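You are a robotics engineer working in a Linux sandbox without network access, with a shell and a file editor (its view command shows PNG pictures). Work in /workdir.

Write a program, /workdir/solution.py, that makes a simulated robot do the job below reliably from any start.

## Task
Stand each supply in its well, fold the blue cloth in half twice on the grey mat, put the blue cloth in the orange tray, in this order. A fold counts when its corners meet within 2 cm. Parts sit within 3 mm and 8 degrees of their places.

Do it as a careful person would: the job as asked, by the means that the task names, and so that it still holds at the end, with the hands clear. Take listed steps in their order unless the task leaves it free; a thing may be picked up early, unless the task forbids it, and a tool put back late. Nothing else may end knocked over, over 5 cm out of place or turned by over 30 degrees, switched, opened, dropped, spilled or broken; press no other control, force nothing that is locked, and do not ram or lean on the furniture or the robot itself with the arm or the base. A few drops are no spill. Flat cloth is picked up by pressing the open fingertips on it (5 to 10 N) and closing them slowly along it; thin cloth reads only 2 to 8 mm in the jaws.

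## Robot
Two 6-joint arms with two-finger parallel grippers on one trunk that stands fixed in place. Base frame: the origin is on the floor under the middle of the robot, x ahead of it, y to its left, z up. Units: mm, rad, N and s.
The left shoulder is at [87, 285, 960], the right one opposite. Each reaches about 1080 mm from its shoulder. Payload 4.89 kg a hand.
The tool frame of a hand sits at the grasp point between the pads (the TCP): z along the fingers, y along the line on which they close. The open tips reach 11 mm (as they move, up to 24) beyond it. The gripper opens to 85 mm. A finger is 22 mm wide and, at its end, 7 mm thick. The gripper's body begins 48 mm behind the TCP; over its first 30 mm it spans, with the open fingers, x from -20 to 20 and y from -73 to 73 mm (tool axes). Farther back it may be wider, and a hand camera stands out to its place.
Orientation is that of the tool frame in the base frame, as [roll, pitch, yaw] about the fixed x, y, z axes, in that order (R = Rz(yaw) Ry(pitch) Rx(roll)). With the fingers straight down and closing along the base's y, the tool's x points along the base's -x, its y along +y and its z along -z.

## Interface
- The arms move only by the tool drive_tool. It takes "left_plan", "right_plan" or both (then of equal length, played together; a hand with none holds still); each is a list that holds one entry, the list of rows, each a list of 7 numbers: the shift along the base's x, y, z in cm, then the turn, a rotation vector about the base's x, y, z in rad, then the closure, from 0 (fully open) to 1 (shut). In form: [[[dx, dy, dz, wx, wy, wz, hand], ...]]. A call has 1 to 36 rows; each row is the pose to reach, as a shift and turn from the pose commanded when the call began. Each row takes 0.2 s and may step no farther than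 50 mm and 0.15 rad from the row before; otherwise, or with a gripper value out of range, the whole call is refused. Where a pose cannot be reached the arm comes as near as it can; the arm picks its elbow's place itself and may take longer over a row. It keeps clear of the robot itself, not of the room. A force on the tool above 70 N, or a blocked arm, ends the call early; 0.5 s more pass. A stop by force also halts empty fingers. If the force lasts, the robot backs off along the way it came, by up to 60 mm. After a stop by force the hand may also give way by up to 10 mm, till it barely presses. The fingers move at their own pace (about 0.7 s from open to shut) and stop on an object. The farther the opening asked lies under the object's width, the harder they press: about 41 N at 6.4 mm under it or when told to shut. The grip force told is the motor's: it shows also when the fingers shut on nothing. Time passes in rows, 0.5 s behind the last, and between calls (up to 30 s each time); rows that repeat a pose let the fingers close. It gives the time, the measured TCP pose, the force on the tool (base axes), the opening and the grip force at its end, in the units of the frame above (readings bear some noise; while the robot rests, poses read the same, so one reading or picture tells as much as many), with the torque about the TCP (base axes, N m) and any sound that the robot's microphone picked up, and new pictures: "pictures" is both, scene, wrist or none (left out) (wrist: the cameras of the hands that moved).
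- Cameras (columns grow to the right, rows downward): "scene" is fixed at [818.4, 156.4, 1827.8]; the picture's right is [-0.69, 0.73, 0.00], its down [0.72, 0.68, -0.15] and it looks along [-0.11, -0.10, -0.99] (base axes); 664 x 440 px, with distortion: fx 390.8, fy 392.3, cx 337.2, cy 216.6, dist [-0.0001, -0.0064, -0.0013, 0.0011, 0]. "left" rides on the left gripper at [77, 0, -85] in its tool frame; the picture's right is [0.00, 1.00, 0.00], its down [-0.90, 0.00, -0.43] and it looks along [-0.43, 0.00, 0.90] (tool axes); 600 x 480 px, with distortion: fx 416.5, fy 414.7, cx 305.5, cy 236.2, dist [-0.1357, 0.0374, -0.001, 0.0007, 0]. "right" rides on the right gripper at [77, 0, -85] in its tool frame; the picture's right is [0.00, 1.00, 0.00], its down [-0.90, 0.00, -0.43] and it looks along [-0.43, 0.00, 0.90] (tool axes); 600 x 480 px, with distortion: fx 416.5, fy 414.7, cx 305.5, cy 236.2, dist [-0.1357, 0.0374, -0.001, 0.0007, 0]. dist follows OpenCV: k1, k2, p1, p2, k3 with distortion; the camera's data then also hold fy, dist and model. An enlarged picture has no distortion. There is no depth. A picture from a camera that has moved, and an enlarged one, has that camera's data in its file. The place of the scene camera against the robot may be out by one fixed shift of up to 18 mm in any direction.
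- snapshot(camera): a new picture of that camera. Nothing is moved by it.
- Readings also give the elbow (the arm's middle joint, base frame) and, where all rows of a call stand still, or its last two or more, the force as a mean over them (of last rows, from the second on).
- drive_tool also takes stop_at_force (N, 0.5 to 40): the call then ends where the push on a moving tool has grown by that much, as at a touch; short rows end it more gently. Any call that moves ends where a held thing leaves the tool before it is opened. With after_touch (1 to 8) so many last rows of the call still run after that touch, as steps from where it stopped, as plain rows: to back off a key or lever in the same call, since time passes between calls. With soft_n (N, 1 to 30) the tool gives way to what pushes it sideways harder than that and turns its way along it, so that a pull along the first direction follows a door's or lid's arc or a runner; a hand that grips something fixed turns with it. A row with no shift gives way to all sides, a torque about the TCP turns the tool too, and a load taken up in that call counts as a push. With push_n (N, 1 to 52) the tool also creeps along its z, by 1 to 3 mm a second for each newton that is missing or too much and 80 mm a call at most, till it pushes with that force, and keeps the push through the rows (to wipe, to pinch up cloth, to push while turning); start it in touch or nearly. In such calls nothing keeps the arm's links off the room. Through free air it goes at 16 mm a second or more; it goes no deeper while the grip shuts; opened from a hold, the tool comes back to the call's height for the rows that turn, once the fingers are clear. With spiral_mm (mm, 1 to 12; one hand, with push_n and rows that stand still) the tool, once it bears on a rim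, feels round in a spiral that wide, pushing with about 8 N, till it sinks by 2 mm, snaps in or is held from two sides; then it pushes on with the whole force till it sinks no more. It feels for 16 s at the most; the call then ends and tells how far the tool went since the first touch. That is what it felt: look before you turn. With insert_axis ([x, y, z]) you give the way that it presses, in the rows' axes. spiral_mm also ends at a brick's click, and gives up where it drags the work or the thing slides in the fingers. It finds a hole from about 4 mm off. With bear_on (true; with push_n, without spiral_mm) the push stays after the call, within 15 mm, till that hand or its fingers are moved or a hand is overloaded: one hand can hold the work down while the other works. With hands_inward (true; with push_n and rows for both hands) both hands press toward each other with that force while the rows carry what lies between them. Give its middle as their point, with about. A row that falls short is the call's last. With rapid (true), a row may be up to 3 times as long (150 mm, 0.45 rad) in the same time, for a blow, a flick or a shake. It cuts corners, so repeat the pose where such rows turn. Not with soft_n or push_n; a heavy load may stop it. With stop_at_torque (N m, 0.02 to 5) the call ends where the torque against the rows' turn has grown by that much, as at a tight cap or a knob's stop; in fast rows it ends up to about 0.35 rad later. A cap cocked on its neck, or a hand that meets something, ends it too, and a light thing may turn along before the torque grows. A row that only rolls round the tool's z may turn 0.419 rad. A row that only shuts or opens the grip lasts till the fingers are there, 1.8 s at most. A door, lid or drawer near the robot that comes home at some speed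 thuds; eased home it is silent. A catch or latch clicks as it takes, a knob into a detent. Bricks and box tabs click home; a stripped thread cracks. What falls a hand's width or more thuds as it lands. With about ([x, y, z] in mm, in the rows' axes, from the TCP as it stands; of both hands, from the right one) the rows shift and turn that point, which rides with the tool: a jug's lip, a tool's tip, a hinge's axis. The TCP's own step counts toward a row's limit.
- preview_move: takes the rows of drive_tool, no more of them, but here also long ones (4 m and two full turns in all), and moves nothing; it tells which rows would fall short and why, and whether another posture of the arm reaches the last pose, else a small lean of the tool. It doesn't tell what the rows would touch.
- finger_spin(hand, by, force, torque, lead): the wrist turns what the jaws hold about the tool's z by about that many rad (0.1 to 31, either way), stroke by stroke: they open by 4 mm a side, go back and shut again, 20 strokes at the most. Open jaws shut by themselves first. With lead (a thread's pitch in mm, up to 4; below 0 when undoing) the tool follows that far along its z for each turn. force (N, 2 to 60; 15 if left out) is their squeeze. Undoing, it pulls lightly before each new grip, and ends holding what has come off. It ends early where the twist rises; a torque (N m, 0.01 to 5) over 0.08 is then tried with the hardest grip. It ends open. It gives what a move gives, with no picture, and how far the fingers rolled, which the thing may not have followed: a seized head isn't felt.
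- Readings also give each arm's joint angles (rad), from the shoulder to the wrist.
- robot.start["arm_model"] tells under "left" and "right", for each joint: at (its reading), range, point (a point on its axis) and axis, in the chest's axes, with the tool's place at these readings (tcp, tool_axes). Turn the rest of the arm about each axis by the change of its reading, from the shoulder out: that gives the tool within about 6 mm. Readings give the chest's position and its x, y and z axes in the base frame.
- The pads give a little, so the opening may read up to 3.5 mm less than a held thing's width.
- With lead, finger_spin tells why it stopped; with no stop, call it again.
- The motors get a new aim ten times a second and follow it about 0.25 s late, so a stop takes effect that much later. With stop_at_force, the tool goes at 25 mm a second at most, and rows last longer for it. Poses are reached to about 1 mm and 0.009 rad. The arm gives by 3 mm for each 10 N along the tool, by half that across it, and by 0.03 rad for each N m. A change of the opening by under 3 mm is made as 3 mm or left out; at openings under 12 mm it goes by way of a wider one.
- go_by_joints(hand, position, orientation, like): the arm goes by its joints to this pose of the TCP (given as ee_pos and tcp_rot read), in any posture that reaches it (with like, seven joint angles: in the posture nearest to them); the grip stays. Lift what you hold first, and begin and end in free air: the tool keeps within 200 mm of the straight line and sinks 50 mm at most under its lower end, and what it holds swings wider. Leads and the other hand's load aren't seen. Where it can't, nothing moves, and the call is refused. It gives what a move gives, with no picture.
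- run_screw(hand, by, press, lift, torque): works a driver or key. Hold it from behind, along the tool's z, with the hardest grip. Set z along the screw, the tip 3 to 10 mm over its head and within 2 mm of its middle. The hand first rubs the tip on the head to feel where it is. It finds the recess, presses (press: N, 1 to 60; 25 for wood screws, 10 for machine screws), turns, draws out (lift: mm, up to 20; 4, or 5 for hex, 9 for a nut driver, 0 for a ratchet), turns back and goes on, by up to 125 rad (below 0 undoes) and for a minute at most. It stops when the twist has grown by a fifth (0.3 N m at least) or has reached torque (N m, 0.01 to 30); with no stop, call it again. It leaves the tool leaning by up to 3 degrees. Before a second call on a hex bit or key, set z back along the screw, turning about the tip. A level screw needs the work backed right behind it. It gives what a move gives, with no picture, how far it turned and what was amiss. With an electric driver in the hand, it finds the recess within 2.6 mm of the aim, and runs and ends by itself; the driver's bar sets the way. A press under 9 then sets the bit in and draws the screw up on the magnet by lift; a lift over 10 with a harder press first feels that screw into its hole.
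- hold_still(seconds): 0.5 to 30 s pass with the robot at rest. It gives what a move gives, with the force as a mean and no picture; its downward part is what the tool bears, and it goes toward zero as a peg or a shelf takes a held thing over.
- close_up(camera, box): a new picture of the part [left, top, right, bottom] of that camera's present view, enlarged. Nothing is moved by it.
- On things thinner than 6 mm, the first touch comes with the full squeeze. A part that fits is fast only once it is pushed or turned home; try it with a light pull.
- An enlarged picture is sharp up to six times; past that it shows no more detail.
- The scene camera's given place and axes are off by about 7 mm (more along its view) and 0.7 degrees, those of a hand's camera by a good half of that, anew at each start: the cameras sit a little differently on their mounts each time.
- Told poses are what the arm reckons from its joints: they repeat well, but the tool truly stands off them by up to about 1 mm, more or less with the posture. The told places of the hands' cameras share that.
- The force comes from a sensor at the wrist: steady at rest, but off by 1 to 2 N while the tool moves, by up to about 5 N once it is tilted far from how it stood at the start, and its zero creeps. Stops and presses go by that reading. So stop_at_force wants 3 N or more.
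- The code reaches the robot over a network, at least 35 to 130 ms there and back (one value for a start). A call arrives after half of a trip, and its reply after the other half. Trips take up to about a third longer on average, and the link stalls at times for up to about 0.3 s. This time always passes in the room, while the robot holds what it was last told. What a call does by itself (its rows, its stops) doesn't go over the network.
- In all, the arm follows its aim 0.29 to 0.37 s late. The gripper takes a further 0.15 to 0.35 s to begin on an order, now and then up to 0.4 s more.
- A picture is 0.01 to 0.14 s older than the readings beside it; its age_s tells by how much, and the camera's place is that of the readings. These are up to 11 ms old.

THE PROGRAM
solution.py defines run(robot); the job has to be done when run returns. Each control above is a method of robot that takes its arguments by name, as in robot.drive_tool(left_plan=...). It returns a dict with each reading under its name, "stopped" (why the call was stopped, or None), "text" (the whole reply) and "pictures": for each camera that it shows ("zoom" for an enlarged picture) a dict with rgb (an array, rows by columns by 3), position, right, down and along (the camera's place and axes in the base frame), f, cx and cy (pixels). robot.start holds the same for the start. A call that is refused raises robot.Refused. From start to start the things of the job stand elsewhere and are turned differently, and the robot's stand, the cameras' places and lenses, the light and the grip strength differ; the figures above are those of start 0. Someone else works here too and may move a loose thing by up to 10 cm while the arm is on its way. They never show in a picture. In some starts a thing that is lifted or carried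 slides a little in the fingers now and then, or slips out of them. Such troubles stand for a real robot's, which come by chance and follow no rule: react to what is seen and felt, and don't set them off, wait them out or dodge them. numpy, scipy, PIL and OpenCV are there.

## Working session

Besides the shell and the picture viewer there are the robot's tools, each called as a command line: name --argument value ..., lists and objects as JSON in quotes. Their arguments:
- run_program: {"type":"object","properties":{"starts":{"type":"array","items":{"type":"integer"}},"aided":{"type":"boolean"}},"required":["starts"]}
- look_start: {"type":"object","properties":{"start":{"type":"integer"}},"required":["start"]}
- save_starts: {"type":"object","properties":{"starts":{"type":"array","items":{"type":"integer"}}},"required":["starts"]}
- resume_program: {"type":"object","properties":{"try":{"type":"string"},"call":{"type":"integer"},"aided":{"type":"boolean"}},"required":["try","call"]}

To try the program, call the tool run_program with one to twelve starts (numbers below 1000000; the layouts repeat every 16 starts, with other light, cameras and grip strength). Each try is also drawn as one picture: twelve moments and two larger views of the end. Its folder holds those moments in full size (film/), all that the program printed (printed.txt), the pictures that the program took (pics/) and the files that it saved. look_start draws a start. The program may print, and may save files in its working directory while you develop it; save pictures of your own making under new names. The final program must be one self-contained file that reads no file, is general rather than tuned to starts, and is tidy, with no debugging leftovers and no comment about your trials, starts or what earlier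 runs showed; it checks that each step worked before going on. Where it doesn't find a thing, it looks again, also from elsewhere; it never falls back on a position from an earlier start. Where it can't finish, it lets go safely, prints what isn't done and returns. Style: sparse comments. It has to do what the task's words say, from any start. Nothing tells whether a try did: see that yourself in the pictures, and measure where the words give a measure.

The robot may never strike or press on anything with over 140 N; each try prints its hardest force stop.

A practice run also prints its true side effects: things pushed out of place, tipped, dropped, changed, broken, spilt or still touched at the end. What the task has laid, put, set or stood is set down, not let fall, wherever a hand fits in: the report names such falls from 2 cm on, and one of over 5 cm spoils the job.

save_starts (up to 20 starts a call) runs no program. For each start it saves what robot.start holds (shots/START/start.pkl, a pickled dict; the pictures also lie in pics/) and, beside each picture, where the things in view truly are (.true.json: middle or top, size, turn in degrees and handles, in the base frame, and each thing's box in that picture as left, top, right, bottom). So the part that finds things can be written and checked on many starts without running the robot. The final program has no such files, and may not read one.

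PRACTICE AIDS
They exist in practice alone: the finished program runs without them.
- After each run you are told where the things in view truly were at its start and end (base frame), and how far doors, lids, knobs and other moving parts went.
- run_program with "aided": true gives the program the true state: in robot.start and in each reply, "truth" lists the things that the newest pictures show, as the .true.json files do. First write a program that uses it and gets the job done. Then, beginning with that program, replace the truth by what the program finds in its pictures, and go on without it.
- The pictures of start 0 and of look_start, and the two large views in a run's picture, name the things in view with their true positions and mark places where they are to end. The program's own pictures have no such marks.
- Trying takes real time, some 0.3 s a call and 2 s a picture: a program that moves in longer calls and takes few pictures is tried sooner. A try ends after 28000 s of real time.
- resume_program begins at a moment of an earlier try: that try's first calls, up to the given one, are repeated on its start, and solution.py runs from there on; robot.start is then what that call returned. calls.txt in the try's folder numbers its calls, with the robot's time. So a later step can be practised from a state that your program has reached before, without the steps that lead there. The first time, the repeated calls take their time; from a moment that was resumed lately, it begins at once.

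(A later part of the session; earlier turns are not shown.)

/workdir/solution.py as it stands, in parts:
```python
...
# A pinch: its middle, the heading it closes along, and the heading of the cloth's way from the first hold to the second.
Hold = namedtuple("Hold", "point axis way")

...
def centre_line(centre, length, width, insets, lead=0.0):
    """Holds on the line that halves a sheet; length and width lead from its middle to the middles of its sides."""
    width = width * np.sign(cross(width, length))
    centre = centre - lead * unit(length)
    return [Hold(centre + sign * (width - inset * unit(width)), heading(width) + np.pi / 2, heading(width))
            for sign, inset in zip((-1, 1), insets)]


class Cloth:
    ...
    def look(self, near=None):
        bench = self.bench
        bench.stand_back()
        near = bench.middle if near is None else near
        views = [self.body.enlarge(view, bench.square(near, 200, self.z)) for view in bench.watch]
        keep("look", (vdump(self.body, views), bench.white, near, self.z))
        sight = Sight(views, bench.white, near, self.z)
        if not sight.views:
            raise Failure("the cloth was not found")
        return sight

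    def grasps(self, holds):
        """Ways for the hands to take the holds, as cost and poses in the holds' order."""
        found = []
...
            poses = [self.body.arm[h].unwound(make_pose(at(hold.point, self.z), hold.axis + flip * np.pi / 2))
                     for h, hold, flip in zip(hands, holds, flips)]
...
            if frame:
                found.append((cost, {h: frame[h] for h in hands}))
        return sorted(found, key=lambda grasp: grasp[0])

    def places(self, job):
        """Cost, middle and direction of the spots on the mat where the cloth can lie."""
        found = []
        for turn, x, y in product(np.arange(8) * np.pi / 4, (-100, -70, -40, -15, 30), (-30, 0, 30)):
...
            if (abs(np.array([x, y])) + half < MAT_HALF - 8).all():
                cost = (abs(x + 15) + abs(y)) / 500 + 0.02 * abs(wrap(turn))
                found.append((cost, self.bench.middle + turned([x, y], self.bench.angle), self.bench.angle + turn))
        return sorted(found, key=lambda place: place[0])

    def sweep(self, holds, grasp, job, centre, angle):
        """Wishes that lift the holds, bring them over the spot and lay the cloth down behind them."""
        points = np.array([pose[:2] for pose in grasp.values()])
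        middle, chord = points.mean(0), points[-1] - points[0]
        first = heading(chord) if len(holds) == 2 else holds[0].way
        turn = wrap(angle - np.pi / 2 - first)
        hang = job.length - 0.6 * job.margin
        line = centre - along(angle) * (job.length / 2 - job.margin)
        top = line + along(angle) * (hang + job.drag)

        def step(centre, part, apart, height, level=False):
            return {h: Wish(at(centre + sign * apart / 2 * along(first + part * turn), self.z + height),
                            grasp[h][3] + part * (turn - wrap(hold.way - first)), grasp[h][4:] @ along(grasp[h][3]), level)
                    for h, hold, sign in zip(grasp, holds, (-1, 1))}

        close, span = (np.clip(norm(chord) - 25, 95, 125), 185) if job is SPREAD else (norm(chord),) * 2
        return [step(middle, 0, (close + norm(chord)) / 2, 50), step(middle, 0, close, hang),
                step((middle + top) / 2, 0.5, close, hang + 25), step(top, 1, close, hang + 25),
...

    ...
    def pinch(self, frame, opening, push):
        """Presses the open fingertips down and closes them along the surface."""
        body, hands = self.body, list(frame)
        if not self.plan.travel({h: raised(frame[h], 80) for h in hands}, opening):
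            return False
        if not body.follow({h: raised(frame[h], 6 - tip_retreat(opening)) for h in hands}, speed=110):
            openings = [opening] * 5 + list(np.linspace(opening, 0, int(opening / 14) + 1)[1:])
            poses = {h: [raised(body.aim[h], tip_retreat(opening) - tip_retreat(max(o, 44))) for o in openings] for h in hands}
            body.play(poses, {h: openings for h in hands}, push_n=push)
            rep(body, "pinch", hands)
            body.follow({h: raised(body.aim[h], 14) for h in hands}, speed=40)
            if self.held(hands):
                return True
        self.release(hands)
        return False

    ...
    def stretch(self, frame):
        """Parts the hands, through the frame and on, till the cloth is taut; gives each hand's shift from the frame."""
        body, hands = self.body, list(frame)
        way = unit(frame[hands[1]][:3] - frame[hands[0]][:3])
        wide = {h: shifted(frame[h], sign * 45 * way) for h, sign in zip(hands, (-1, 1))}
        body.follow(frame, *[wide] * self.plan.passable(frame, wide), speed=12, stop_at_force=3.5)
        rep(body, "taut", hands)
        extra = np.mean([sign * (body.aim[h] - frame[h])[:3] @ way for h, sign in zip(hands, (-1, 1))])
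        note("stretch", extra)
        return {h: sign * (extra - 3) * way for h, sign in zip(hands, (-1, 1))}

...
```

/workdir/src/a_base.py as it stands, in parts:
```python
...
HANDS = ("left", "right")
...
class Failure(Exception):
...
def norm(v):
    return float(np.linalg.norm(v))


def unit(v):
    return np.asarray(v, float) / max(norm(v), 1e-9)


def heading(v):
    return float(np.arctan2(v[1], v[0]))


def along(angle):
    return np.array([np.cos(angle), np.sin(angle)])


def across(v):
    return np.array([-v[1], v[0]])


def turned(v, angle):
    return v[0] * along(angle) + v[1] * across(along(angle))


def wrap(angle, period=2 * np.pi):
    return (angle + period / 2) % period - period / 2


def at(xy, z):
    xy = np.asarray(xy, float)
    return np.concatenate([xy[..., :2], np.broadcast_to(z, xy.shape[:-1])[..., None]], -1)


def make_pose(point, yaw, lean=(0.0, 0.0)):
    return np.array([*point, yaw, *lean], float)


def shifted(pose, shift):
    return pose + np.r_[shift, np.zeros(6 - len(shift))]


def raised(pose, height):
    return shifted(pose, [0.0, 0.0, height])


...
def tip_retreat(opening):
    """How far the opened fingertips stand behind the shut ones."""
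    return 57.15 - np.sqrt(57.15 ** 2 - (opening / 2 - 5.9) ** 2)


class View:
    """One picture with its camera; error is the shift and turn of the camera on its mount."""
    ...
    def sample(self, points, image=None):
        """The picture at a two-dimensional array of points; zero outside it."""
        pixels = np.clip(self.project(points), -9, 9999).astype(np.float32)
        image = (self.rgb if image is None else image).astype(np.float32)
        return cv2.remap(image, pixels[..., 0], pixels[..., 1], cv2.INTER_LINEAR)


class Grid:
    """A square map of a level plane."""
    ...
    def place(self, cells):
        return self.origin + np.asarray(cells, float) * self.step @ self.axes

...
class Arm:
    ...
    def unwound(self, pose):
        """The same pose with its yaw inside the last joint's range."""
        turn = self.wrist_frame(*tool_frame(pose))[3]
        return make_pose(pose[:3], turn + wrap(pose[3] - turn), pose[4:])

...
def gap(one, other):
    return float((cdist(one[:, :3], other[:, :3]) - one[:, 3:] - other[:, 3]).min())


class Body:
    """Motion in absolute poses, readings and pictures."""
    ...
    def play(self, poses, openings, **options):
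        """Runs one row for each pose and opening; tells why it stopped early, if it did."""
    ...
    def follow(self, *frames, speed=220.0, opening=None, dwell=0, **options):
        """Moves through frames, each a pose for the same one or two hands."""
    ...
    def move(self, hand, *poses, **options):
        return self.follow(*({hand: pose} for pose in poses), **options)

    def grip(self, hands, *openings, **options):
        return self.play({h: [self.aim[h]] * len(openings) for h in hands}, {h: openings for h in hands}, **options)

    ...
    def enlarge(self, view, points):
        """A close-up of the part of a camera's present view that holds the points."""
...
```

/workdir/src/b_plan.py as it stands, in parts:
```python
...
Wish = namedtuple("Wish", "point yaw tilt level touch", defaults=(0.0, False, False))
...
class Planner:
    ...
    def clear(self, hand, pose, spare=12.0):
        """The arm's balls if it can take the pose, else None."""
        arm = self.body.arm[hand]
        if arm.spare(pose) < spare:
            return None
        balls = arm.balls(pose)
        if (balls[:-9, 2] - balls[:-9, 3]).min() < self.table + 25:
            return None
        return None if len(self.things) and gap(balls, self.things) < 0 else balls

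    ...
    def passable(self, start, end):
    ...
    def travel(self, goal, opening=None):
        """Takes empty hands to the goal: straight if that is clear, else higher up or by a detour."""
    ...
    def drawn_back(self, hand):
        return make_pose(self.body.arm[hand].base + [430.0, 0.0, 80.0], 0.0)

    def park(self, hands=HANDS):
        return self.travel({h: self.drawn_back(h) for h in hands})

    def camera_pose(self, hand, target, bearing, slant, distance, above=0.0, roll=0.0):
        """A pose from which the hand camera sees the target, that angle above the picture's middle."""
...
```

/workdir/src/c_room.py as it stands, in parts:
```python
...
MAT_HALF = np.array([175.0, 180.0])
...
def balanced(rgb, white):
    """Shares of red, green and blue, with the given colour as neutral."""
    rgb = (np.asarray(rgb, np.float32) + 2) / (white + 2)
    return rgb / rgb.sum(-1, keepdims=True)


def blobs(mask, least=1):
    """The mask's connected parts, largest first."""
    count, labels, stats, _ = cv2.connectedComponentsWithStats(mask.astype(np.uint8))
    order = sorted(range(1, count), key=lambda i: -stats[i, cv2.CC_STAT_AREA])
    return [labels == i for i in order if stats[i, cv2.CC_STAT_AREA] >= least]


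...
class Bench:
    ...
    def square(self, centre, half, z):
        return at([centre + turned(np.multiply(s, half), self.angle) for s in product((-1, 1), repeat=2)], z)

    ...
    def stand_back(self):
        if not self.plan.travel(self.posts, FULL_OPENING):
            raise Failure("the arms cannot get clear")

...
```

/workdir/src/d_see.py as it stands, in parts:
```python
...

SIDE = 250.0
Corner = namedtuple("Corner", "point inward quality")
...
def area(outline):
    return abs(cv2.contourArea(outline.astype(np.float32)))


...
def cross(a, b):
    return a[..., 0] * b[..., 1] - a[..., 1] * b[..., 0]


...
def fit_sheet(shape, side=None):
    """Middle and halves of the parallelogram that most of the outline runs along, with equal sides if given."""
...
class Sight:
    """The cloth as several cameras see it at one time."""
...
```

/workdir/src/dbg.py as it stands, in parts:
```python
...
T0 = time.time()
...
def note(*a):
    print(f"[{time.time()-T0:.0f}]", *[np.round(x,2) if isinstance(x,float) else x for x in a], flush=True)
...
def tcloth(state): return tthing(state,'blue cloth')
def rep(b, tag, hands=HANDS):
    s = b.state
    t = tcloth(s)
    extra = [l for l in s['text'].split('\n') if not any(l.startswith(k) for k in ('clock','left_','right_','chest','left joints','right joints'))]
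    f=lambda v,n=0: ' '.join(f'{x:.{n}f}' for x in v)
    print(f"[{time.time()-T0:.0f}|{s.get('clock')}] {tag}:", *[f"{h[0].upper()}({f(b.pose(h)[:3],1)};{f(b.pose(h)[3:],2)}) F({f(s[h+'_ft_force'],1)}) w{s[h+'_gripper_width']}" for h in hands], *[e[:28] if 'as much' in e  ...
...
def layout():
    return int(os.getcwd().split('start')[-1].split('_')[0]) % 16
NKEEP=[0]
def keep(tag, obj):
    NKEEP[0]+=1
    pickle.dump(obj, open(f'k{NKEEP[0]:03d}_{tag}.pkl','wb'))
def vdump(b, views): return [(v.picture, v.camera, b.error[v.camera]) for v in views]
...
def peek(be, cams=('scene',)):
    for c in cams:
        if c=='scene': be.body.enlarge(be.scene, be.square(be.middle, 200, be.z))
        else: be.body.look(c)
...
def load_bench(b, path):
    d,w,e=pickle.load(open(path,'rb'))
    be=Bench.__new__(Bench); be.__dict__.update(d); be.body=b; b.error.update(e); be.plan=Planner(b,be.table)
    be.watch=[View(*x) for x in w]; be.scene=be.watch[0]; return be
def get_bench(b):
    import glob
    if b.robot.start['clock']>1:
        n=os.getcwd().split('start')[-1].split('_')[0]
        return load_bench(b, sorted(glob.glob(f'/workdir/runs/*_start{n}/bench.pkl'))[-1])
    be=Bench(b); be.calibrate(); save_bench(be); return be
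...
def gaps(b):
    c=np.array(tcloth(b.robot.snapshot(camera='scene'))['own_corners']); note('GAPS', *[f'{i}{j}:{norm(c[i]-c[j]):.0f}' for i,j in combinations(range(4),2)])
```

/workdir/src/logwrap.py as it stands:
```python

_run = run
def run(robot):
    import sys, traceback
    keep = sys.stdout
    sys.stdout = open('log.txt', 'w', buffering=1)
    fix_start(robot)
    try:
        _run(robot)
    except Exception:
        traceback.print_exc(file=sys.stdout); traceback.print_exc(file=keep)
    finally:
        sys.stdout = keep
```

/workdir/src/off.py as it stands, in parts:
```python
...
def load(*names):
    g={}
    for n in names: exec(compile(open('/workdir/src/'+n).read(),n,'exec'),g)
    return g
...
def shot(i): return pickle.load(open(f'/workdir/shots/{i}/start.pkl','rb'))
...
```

View /workdir/view/m.png

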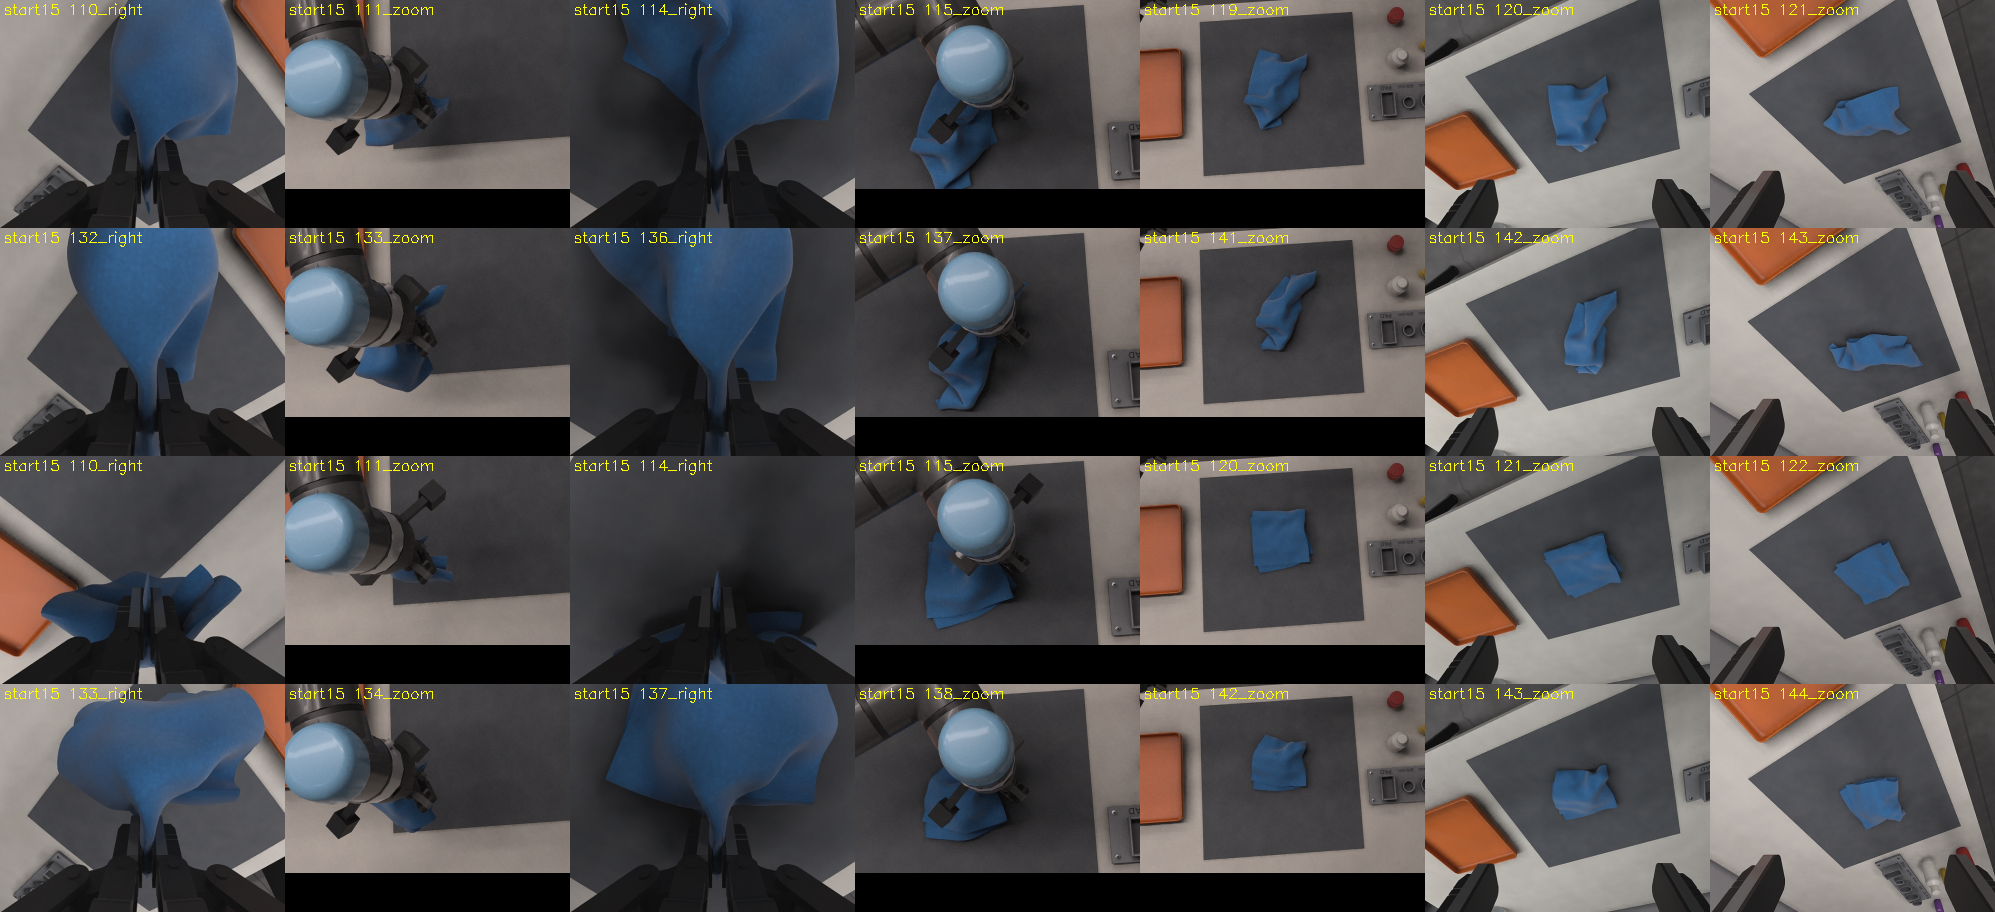

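```bash
cd /workdir
cat > src/e_cloth.py <<'E'


# ---------------------------------------------------------------- handling the cloth

# A pinch: its middle, the heading it closes along, and the heading that is to lie along the line of the hands.
Hold = namedtuple("Hold", "point axis way")

# The cloth ends as a rectangle of width and length that begins margin before the line of the hands.
# It is drawn over the mat by drag; with a span, the hands are first parted about that far, till it is taut.
Job = namedtuple("Job", "layers width length margin drag span opening push")
SPREAD = Job(1, SIDE, SIDE, 22.0, 20.0, 190.0, 42.0, 7.0)
TRIANGLE = Job(1, 320.0, 177.0, 0.0, 30.0, 285.0, 42.0, 7.0)
DRAW_OUT = Job(1, 130.0, 310.0, 15.0, 0.0, None, 48.0, 7.0)
FIRST_FOLD = Job(2, SIDE, SIDE / 2, 17.0, 50.0, None, 48.0, 7.0)
SECOND_FOLD = Job(4, SIDE / 2, SIDE / 2, 17.0, 90.0, None, 48.0, 7.0)
CARRY = Job(4, 177.0, 177.0, 28.0, -20.0, None, 82.0, 4.0)
CORNER_INSET = 25.0


def centre_line(centre, length, width, inset, lead=0.0):
    """Holds on the line that halves a sheet; length and width lead from its middle to the middles of its sides."""
    width = width * np.sign(cross(width, length))
    return [Hold(centre - lead * unit(length) + sign * (width - inset * unit(width)),
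                 heading(length), heading(length) - np.pi / 2) for sign in (-1, 1)]


def corner_hold(point, inward, inset, turn):
    """A hold across a corner; turn is the angle from the line of the hands to the corner's inward direction."""
    return Hold(point[:2] + inset * unit(inward), heading(inward) + np.pi / 2, heading(inward) - turn)


class Carrier:
    """Pinches the cloth, lifts it till it hangs and lays it down again."""

    def __init__(self, bench):
        self.bench, self.body, self.plan = bench, bench.body, bench.plan
        self.z = bench.z + 2
        self.retakes = {}

    def grasps(self, holds):
        """Ways for the hands to take the holds, as cost and poses in the holds' order."""
        found = []
        for hands, flips in product(permutations(HANDS, len(holds)), product((1, -1), repeat=len(holds))):
            poses = [self.body.arm[h].unwound(make_pose(at(hold.point, self.z), hold.axis + flip * np.pi / 2))
                     for h, hold, flip in zip(hands, holds, flips)]
            cost, frame = self.plan.frame({h: Wish(p[:3], p[3], level=True, touch=True) for h, p in zip(hands, poses)})
            if frame:
                found.append((cost, {h: frame[h] for h in hands}))
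        return found

    def places(self, job):
        """Cost, middle and direction of the spots on the mat where the cloth can lie."""
        found = []
        for turn, x, y in product(np.arange(8) * np.pi / 4, (-100, -70, -40, -10, 30), (-30, 0, 30)):
            half = np.max([abs(turned([job.length / 2, sign * job.width / 2], turn)) for sign in (1, -1)], 0)
            centre, angle = self.bench.middle + turned([x, y], self.bench.angle), self.bench.angle + turn
            hem = [[*centre + turned([job.length / 2 + job.drag, side], angle), self.z + 40, 25]
                   for side in np.linspace(-0.5, 0.5, 7) * job.width]
            if (abs(np.array([x, y])) + half < MAT_HALF - 8).all() and gap(np.array(hem), self.plan.things) > 0:
                found.append(((abs(x + 10) + abs(y)) / 500 + 0.02 * abs(wrap(turn)), centre, angle))
        return sorted(found, key=lambda place: place[0])

    def sweep(self, holds, grasp, job, centre, angle):
        """Wishes that lift the holds, bring them over the spot and lay the cloth down behind them."""
        points = np.array([pose[:2] for pose in grasp.values()])
        middle, chord = points.mean(0), points[-1] - points[0]
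        first = heading(chord) if len(holds) == 2 else holds[0].way
        turn = wrap(angle - np.pi / 2 - first)
        hang = job.length - 0.6 * job.margin
        line = centre - along(angle) * (job.length / 2 - job.margin)
        top = line + along(angle) * (hang + job.drag)

        def step(centre, part, apart, height, level=False):
            return {h: Wish(at(centre + sign * apart / 2 * along(first + part * turn), pose[2] + height),
                            pose[3] + part * (turn - wrap(hold.way - first)), pose[4:] @ along(pose[3]), level)
                    for (h, pose), hold, sign in zip(grasp.items(), holds, (-1, 1))}

        close = np.clip(norm(chord) - 30, 95, job.span - 60) if job.span else norm(chord)
        span = job.span or close
        return [step(middle, 0, (close + norm(chord)) / 2, 50), step(middle, 0, close, hang),
                step((middle + top) / 2, 0.5, close, hang + 25), step(top, 1, close, hang + 25),
                step(top, 1, span, hang + 25), step(top, 1, span, hang - 12 - 0.1 * job.drag),
                step((top + line) / 2, 1, span, hang * 0.42), step(line, 1, span, 4 + 2 * job.layers, True)]

    def retake_cost(self, job, centre, angle):
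        """How hard the next fold's holds are to reach there."""
        key = (job, *centre, angle)
        if key not in self.retakes and job in (SPREAD, FIRST_FOLD):
            length, width = along(angle) * job.length / 2, across(along(angle)) * job.width / 2
            lines = [centre_line(centre, width, length, 15)] + [centre_line(centre, length, width, 15)] * (job is SPREAD)
            self.retakes[key] = min([cost for line in lines for cost, _ in self.grasps(line)], default=3.0)
        return self.retakes.get(key, 0.0)

    def course(self, options, job, places=None):
        """The cheapest frames from one of the sets of holds to one of the places, with the place's direction."""
        least, best = np.inf, None
        grasps = sorted(((*grasp, holds) for holds in options for grasp in self.grasps(holds)), key=lambda g: g[0])
        for cost, centre, angle in (places or self.places(job)) if grasps else ():
            if cost + grasps[0][0] >= least:
                break
            cost += self.retake_cost(job, centre, angle)
            for more, grasp, holds in grasps:
                steps = self.sweep(holds, grasp, job, centre, angle)
                limit = 2 * (least - cost - more)
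                if limit > 0 and self.plan.frames(steps[-1:], None, limit)[1]:
                    total, frames = self.plan.frames(steps, grasp, limit)
                    if frames:
                        least, best = cost + more + total / 2 - 0.05, ([grasp] + frames, angle)
        note("plan", job[:3], least, *([(h, p.round(2)) for h, p in f.items()] for f in (best[0] if best else [])[::8]))
        return best

    def pinch(self, frame, opening, push):
        """Presses the open fingertips down and closes them along the surface."""
        body, hands = self.body, list(frame)
        if not body.follow({h: raised(frame[h], 6 - tip_retreat(opening)) for h in hands}, speed=110):
            openings = [opening] * 5 + list(np.linspace(opening, 0, int(opening / 14) + 1)[1:])
            rises = [max(0.0, tip_retreat(opening) - tip_retreat(max(o, 44))) for o in openings]
            body.play({h: [raised(body.aim[h], rise) for rise in rises] for h in hands},
                      {h: openings for h in hands}, push_n=push)
            rep(body, "pinch", hands)
            body.follow({h: raised(body.aim[h], 14) for h in hands}, speed=40)
            if self.held(hands):
                return True
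        self.release(hands)
        return False

    def held(self, hands):
        return all(self.body.width(h) > 0.6 for h in hands)

    def release(self, hands):
        self.body.grip(hands, 25, 56)
        self.body.follow({h: raised(self.body.aim[h], 70) for h in hands}, speed=120)

    def stretch(self, frame):
        """Parts the hands, through the frame and on, till the cloth is taut; gives each hand's shift from the frame."""
        body, hands = self.body, list(frame)
        way = unit(frame[hands[1]][:3] - frame[hands[0]][:3])
        wide = {h: shifted(frame[h], sign * 25 * way) for h, sign in zip(hands, (-1, 1))}
        body.follow(frame, *[wide] * self.plan.passable(frame, wide), speed=12, stop_at_force=3.5)
        rep(body, "taut", hands)
        extra = np.mean([sign * (body.aim[h] - frame[h])[:3] @ way for h, sign in zip(hands, (-1, 1))])
        note("extra", extra)
        return {h: sign * (extra - 3) * way for h, sign in zip(hands, (-1, 1))}

    def lay(self, frames, job):
        """Runs a course; tells whether the cloth was held all the way."""
        body, hands = self.body, list(frames[0])
        if not self.plan.travel({h: raised(frames[0][h], 80) for h in hands}, job.opening):
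            return False
        if not self.pinch(frames[0], job.opening, job.push):
            return False
        if body.follow(*frames[1:5], speed=110, dwell=3):
            rep(body, "STOPPED", hands)
            self.plan.travel(frames[4])
        rep(body, "up", hands)
        if job.span and self.held(hands):
            shift = self.stretch(frames[5])
            frames = [{h: shifted(frame[h], shift[h]) for h in hands} for frame in frames]
        if body.follow(*frames[5:], speed=90, dwell=1):
            rep(body, "STOPPED", hands)
            body.follow(frames[-1], speed=90)
        rep(body, "down", hands); peek(self.bench, hands)
        held = self.held(hands)
        self.release(hands)
        return held

    def slide(self, start, goal):
        """Presses on the cloth at one point and draws it to the other."""
        body = self.body
        yaw = self.bench.angle + wrap(heading(start - goal) - self.bench.angle, np.pi)
        plans = [self.plan.frames([{h: Wish(at(p, self.z), yaw, level=True)} for p in (start, goal)]) for h in HANDS]
        frames = min(plans, key=lambda plan: plan[0])[1]
        if frames:
            (hand, pose), = frames[0].items()
            if self.plan.travel({hand: raised(pose, 90)}, 60):
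                body.move(hand, raised(pose, 8), speed=100)
                body.grip([hand], *[60] * 4, push_n=4)
                body.move(hand, raised(frames[1][hand], body.aim[hand][2] - self.z), speed=60, push_n=4)
                rep(body, "slid", [hand])
                body.move(hand, raised(body.aim[hand], 90), speed=120)


class Cloth:
    """Spreads the cloth, folds it twice and puts it in the tray."""

    def __init__(self, bench):
        self.bench, self.body, self.plan = bench, bench.body, bench.plan
        self.carrier = Carrier(bench)
        self.z = self.carrier.z
        self.open_side = np.zeros(2)

    def look(self, near=None):
        bench = self.bench
        bench.stand_back()
        near = bench.middle if near is None else near
        views = [self.body.enlarge(view, bench.square(near, 200, self.z)) for view in bench.watch]
        sight = Sight(views, bench.white, near, self.z)
        if not sight.views:
            raise Failure("the cloth was not found")
        seen(self, views, sight, near)
        return sight

    def moves(self, sight, shape):
        """Ways to open the cloth further, as promise, holds and job."""
        corners = [corner for corner in sight.corners()[:5] if corner.quality > 0.3]
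        note("corners", *[(c.point.round(), round(heading(c.inward), 2), round(c.quality, 2)) for c in corners])
        far = shape.outline[np.linalg.norm(shape.outline - shape.centre, axis=1).argmax()]
        found = [(0.05, [corner_hold(far, shape.centre - far, 30, np.pi / 2)], DRAW_OUT)]
        found += [(0.1 * c.quality, [corner_hold(c.point, c.inward, 28, np.pi / 2)], DRAW_OUT) for c in corners]
        for a, b in permutations(corners, 2):
            start, end = (np.linalg.norm(shape.outline - c.point[:2], axis=1).argmin() for c in (a, b))
            way, chord = (end - start) % len(shape.outline), (b.point - a.point)[:2]
            if 100 < norm(chord) < SIDE + 14 and way < 380:
                job, turns, promise = SPREAD, (np.pi / 4, 3 * np.pi / 4), 1 / (1 + ((way - 240) / 80) ** 2)
            elif norm(chord) > SIDE + 25:
                job, turns, promise = TRIANGLE, (0.0, np.pi), 0.15 * (area(shape.outline) < 0.45 * SIDE ** 2)
            else:
                continue
            holds = [corner_hold(c.point, c.inward, CORNER_INSET, turn) for c, turn in zip((a, b), turns)]
            found.append((promise * a.quality * b.quality, holds, job))
        return found

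    def open_further(self, sight, shape, tries):
        moves = [(promise * np.exp(min(0.1 * tries, 0.7) * self.plan.random.normal()), holds, job)
                 for promise, holds, job in self.moves(sight, shape)]
        moves.sort(key=lambda move: -move[0])
        middle, handy = shape.outline.mean(0), self.bench.middle - 60 * along(self.bench.angle)
        for promise, holds, job in moves:
            stranded = promise < 0.5 * moves[0][0] and norm(middle - handy) > 40
            if len(holds) == 1 or stranded:
                self.plan.park()
            if stranded:
                return self.carrier.slide(middle, handy)
            course = self.carrier.course([holds], job)
            if course:
                note("MOVE", promise, job[:3], [h.point.round() for h in holds])
                return self.carrier.lay(course[0], job)
        raise Failure("the cloth lies out of reach")

    def is_flat(self, shape, slack):
        centre, halves = fit_sheet(shape, SIDE)
        misses = cdist(centre + np.vstack([halves, -halves]), shape.outline).min(1)
        note("flat?", misses, area(shape.outline) / SIDE ** 2, halves[0] @ halves[1] / 125 ** 2)
        return area(shape.outline) > (0.93 - 0.01 * slack) * SIDE ** 2 and misses.max() < 5 + slack

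    def spread(self):
        for tries in range(25):
            sight = self.look()
            shape = sight.shape()
            if self.is_flat(shape, min(tries / 2, 5)):
                return shape
            self.open_further(sight, shape, tries)
        raise Failure("the cloth could not be spread")

    def fold(self, lines, job):
        course = self.carrier.course(lines, job)
        if course is None:
            return False
        frames, angle = course
        first, last = (next(iter(frame.values()))[3] for frame in (frames[0], frames[-1]))
        self.open_side = along(angle) + turned(self.open_side, last - first) * (job is SECOND_FOLD)
        return self.carrier.lay(frames, job)

    def fold_once(self, shape):
        centre, halves = fit_sheet(shape, SIDE)
        return self.fold([centre_line(centre, sign * length, width, 16, LEAD1)
                          for length, width in permutations(halves) for sign in (1, -1)], FIRST_FOLD)

    def fold_again(self, shape):
        centre, (length, width) = fit_sheet(shape)
        return self.fold([centre_line(centre, sign * length, width, 10, LEAD2) for sign in (1, -1)], SECOND_FOLD)

    def carry(self, shape, places):
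        """Takes the folded cloth by its closed corner, where all layers hang together."""
        centre, halves = fit_sheet(shape)
        diagonal = np.sign(halves @ self.open_side) @ halves
        self.plan.park()
        course = self.carrier.course([[corner_hold(centre - diagonal, diagonal, CARRY.margin, np.pi / 2)]], CARRY, places)
        if course is None:
            return False
        self.open_side = along(course[1])
        return self.carrier.lay(course[0], CARRY)

    def stow(self, shape):
        self.plan.park()
        tray, angle = find_tray(self.body.look("scene"), self.bench)
        self.carry(shape, [(0.0, tray, angle + np.pi / 4 + k * np.pi / 2) for k in range(4)])
        return tray
E
cat >> src/d_see.py <<'E'


def orange(view, bench, grid):
    shares = balanced(view.sample(at(grid.points, bench.table + TRAY_HEIGHT)), bench.white[view.camera])
    return (shares[..., 0] > 0.47) & (shares[..., 1] > shares[..., 2] + 0.04)


def find_tray(view, bench):
    """Middle and direction of the tray, or None."""
    grid = Grid(bench.middle, 600, 2.0, bench.angle)
    for blob in blobs(orange(view, bench, grid), 2000):
        centre, sides, degrees = cv2.minAreaRect(grid.points[blob].astype(np.float32))
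        note("tray", centre, sides, degrees)
        if abs(np.subtract(sides, TRAY_SIDE)).max() < 14:
            return np.array(centre), np.radians(degrees)
    return None
E
sed -i 's/^SIDE = 250.0/SIDE = 250.0\nTRAY_SIDE = 200.0\nTRAY_HEIGHT = 20.0/' src/d_see.py
sed -i 's/- other\[:, 3\]).min())/- other[:, 3]).min(initial=np.inf))/' src/a_base.py
sed -i 's/return None if len(self.things) and gap(balls, self.things) < 0 else balls/return balls if gap(balls, self.things) > 0 else None/' src/b_plan.py
cat >> src/dbg.py <<'E'
def seen(c, views, sight, near):
    b=c.body; t=tcloth(b.robot.snapshot(camera='scene')) if b.robot.start.get('truth') else None
    keep("look", (vdump(b, views), c.bench.white, near, c.z, t, c.open_side))
    sh=sight.shape()
    note(f'SEEN k{NKEEP[0]}', sh.centre.round(), sh.sides.round(), round(area(sh.outline)/62500,2), tfmt(t))
def tfmt(t):
    if not t: return ''
    c=np.array(t['own_corners'])
    return '|'.join(' '.join(f'{x:.0f}' for x in k) for k in c)+f" open {t['lies_open']} gaps "+' '.join(f'{norm(c[i]-c[j]):.0f}' for i,j in ((0,1),(2,3),(0,3),(1,2),(0,2),(1,3)))
def rel(c, tag, d):
    t=tcloth(c.body.robot.snapshot(camera='scene'))
    if t:
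        k=np.array(t['own_corners']); d=unit(d); q=(k[:,:2]-k[:,:2].mean(0))@np.array([d,across(d)]).T
        note('REL',tag,'|'.join(f'{a:.0f} {b:.0f} {z-743:.0f}' for (a,b),z in zip(q,k[:,2])), tfmt(t).split('open')[1])
LEAD1=0.;LEAD2=2.
E
cat > src/exp.py <<'E'

QUICK=True
def run(robot):
    global SPREAD, CORNER_INSET
    b = Body(robot)
    be = get_bench(b)
    be.plan.things=np.array([[*be.middle+turned([30,y],be.angle),790,45] for y in (230,280,330,380,430)])
    c = Cloth(be)
    if layout()%2==0: SPREAD=SPREAD._replace(opening=36.); CORNER_INSET=21.
    def inspect(near,tag):
        be.plan.park(); vs=[b.enlarge(be.scene,be.square(near,110,be.z))]
        S=Sight(vs,be.white,near,c.z+4); sh=S.shape(); m,hv=fit_sheet(sh); K=m+np.sign(hv@c.open_side)@hv
        for tgt,d,sls in ((m,260,(.15,.3)),(K,200,(.9,.75,.6))):
          for sl,sw,h in product(sls,(0,.4,-.4,.8,-.8,1.5,-1.5,3),HANDS):
            pose=be.plan.camera_pose(h,at(tgt,c.z),heading(-c.open_side)+sw,sl,d,0.1)
            if pose[2]>790 and be.plan.clear(h,pose) is not None and be.plan.travel({h:pose},85):
                b.grip([h],85); v=b.look(h); vs.append(b.enlarge(v,be.square(tgt,80 if d>250 else 35,c.z))); break
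          be.plan.park()
        keep(tag,(vdump(b,vs),be.white,near,c.z,tcloth(robot.snapshot(camera='scene')),c.open_side))
        return sh
    while time.time()-T0<1500:
        sh=c.spread()
        if not c.fold_once(sh): continue
        sh=c.look().shape(); rel(c,'F1',c.open_side); o=c.open_side
        if sh.sides[1]>145 or not c.fold_again(sh): continue
        sh=c.look().shape(); rel(c,'F2',c.open_side)
        if sh.sides[0]>160: continue
        inspect(sh.centre,'quarter')
        tray=c.stow(sh); be.plan.park(); rel(c,'TRAY',c.open_side)
        sh=inspect(tray,'tray')
        c.carry(sh,None); be.plan.park(); rel(c,'BACK',c.open_side)
E
./build.sh a_base.py b_plan.py c_room.py d_see.py e_cloth.py dbg.py exp.py logwrap.py
cat > /tmp/t.py <<'E'
import sys; sys.path.insert(0,'/workdir/src')
from off import *
import time
g=load('a_base.py','b_plan.py','c_room.py','d_see.py','e_cloth.py','dbg.py'); globals().update(g)
class R: pass
for s in (0,1,4,5,7,11,14,15):
    r=R(); r.start=shot(s); b=Body(r); be=load_bench(b,f'/workdir/runs/011_start{s}/bench.pkl')
    be.plan.things=np.array([[*be.middle+turned([30,y],be.angle),790,45] for y in (230,280,330,380,430)])
    vs,wh,near,z=pickle.load(open(f'/workdir/runs/011_start{s}/k001_look.pkl','rb'))
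    S=Sight([View(*x) for x in vs],wh,near,z)
    C=Cloth(be); print('start',s); tray,a=find_tray(be.scene,be) or (be.middle+turned([-15,-320],be.angle),be.angle)
    g['note']=lambda *a: print(round(time.time()-T0,1),a[1:3]) if a[0]=='plan' else None
    p,h,j=max(C.moves(S,S.shape()),key=lambda m:m[0]); C.carrier.course([h],j)
    m=be.middle-(40 if s==4 else 10)*along(be.angle); u=along(be.angle)*125; v=across(u)
    fr,an=C.carrier.course([centre_line(m,sg*l,w,16) for l,w in ((u,v),(v,u)) for sg in (1,-1)],FIRST_FOLD)
    m=np.mean([p[:2] for p in fr[-1].values()],0)+along(an)*45; print('  ',turned(m-be.middle,-be.angle),an-be.angle)
    x=C.carrier.course([centre_line(m,sg*across(along(an))*125,along(an)*60,10) for sg in (1,-1)],SECOND_FOLD)
    if not x: continue
    fr,an=x;m=np.mean([p[:2] for p in fr[-1].values()],0)+along(an)*45
    b.aim={h:be.plan.drawn_back(h) for h in HANDS}
    for q in (1,-1):
        d=along(an+q*np.pi/4)*88
        C.carrier.course([[corner_hold(m-d,d,28,np.pi/2)]],CARRY,[(0,tray,a+np.pi/4+k*np.pi/2) for k in range(4)])
E
python3 /tmp/t.py
```

```text
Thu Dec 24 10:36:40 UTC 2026
start 0
[0] tray (851.1756591796875, -316.2550048828125) (198.00003051757812, 202.00001525878906) 0.02
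3.3 ((1, 250.0, 250.0), np.float64(1.1675789414286175))
7.7 ((2, 250.0, 125.0), np.float64(0.7723599999999999))
   [-70.5   0. ] 0.0
8.3 ((4, 125.0, 125.0), np.float64(0.7084868705303757))
8.3 ((4, 177.0, 177.0), np.float64(0.18917255841530273))
8.3 ((4, 177.0, 177.0), np.float64(0.06287999997461034))
start 1
10.8 ((1, 250.0, 250.0), np.float64(0.5943861361056908))
15.2 ((2, 250.0, 125.0), np.float64(0.7019109265358978))
   [-10.    0.5] 4.71238898038469
15.5 ((4, 125.0, 125.0), np.float64(0.4411829082997596))
15.5 ((4, 177.0, 177.0), np.float64(-0.05))
15.5 ((4, 177.0, 177.0), np.float64(-0.05))
start 4
15.8 ((1, 250.0, 250.0), inf)
16.6 ((2, 250.0, 125.0), np.float64(3.459260926535898))
   [-40.   -0.5] 1.5707963267948966
16.6 ((4, 125.0, 125.0), inf)
start 5
16.8 ((1, 250.0, 250.0), inf)
21.1 ((2, 250.0, 125.0), np.float64(0.7723599999999999))
   [-70.5  -0. ] 0.0
21.7 ((4, 125.0, 125.0), np.float64(0.7084868705303757))
21.7 ((4, 177.0, 177.0), np.float64(0.18917255844497888))
21.7 ((4, 177.0, 177.0), np.float64(0.034047885272433825))
start 7
23.7 ((1, 250.0, 250.0), np.float64(1.474634518998361))
26.9 ((2, 250.0, 125.0), np.float64(0.7646318530717957))
   [-39.5  30. ] 3.141592653589793
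27.6 ((4, 125.0, 125.0), np.float64(0.7753623630197108))
27.6 ((4, 177.0, 177.0), np.float64(-0.05))
27.7 ((4, 177.0, 177.0), np.float64(-0.01974))
start 11
29.9 ((1, 250.0, 250.0), np.float64(2.5985670712987736))
32.9 ((2, 250.0, 125.0), np.float64(0.6862409265358979))
   [-10.    0.5] 4.71238898038469
33.2 ((4, 125.0, 125.0), np.float64(0.4411829082997596))
33.2 ((4, 177.0, 177.0), np.float64(-0.05))
33.2 ((4, 177.0, 177.0), np.float64(-0.05))
start 14
36.5 ((1, 250.0, 250.0), np.float64(1.8127732877646765))
41.6 ((2, 250.0, 125.0), np.float64(0.6927599999999999))
   [-40.5  -0. ] 0.0
42.3 ((4, 125.0, 125.0), np.float64(0.5524238921431525))
42.4 ((4, 177.0, 177.0), np.float64(-0.00898480867973643))
42.4 ((4, 177.0, 177.0), np.float64(-0.05))
start 15
46.9 ((1, 250.0, 250.0), np.float64(0.6584966627444494))
51.8 ((2, 250.0, 125.0), np.float64(0.6790899999999999))
   [-10.5   0. ] 0.0
52.0 ((4, 125.0, 125.0), np.float64(0.6385424720757206))
52.1 ((4, 177.0, 177.0), np.float64(0.06725286849543809))
52.1 ((4, 177.0, 177.0), np.float64(-0.05))
```

```bash
cd /workdir && ls && ls src && wc -l src/*.py && cat build.sh
```

```text
__pycache__
build.sh
lg.py
mont.py
pics
runs
seq.py
shots
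solution.py
src
start0
variants.txt
view
a_base.py
b_plan.py
c_room.py
d_see.py
dbg.py
e_cloth.py
exp.py
exp_fold.py
kin_test.py
logwrap.py
off.py
old_base.py
old_dbg.py
  294 src/a_base.py
  118 src/b_plan.py
  197 src/c_room.py
  153 src/d_see.py
   68 src/dbg.py
  288 src/e_cloth.py
   31 src/exp.py
   20 src/exp_fold.py
   11 src/kin_test.py
   13 src/logwrap.py
   18 src/off.py
  213 src/old_base.py
   66 src/old_dbg.py
 1490 total
#!/bin/bash
cd /workdir/src && cat "$@" > ../solution.py && python3 -m py_compile ../solution.py && date
```

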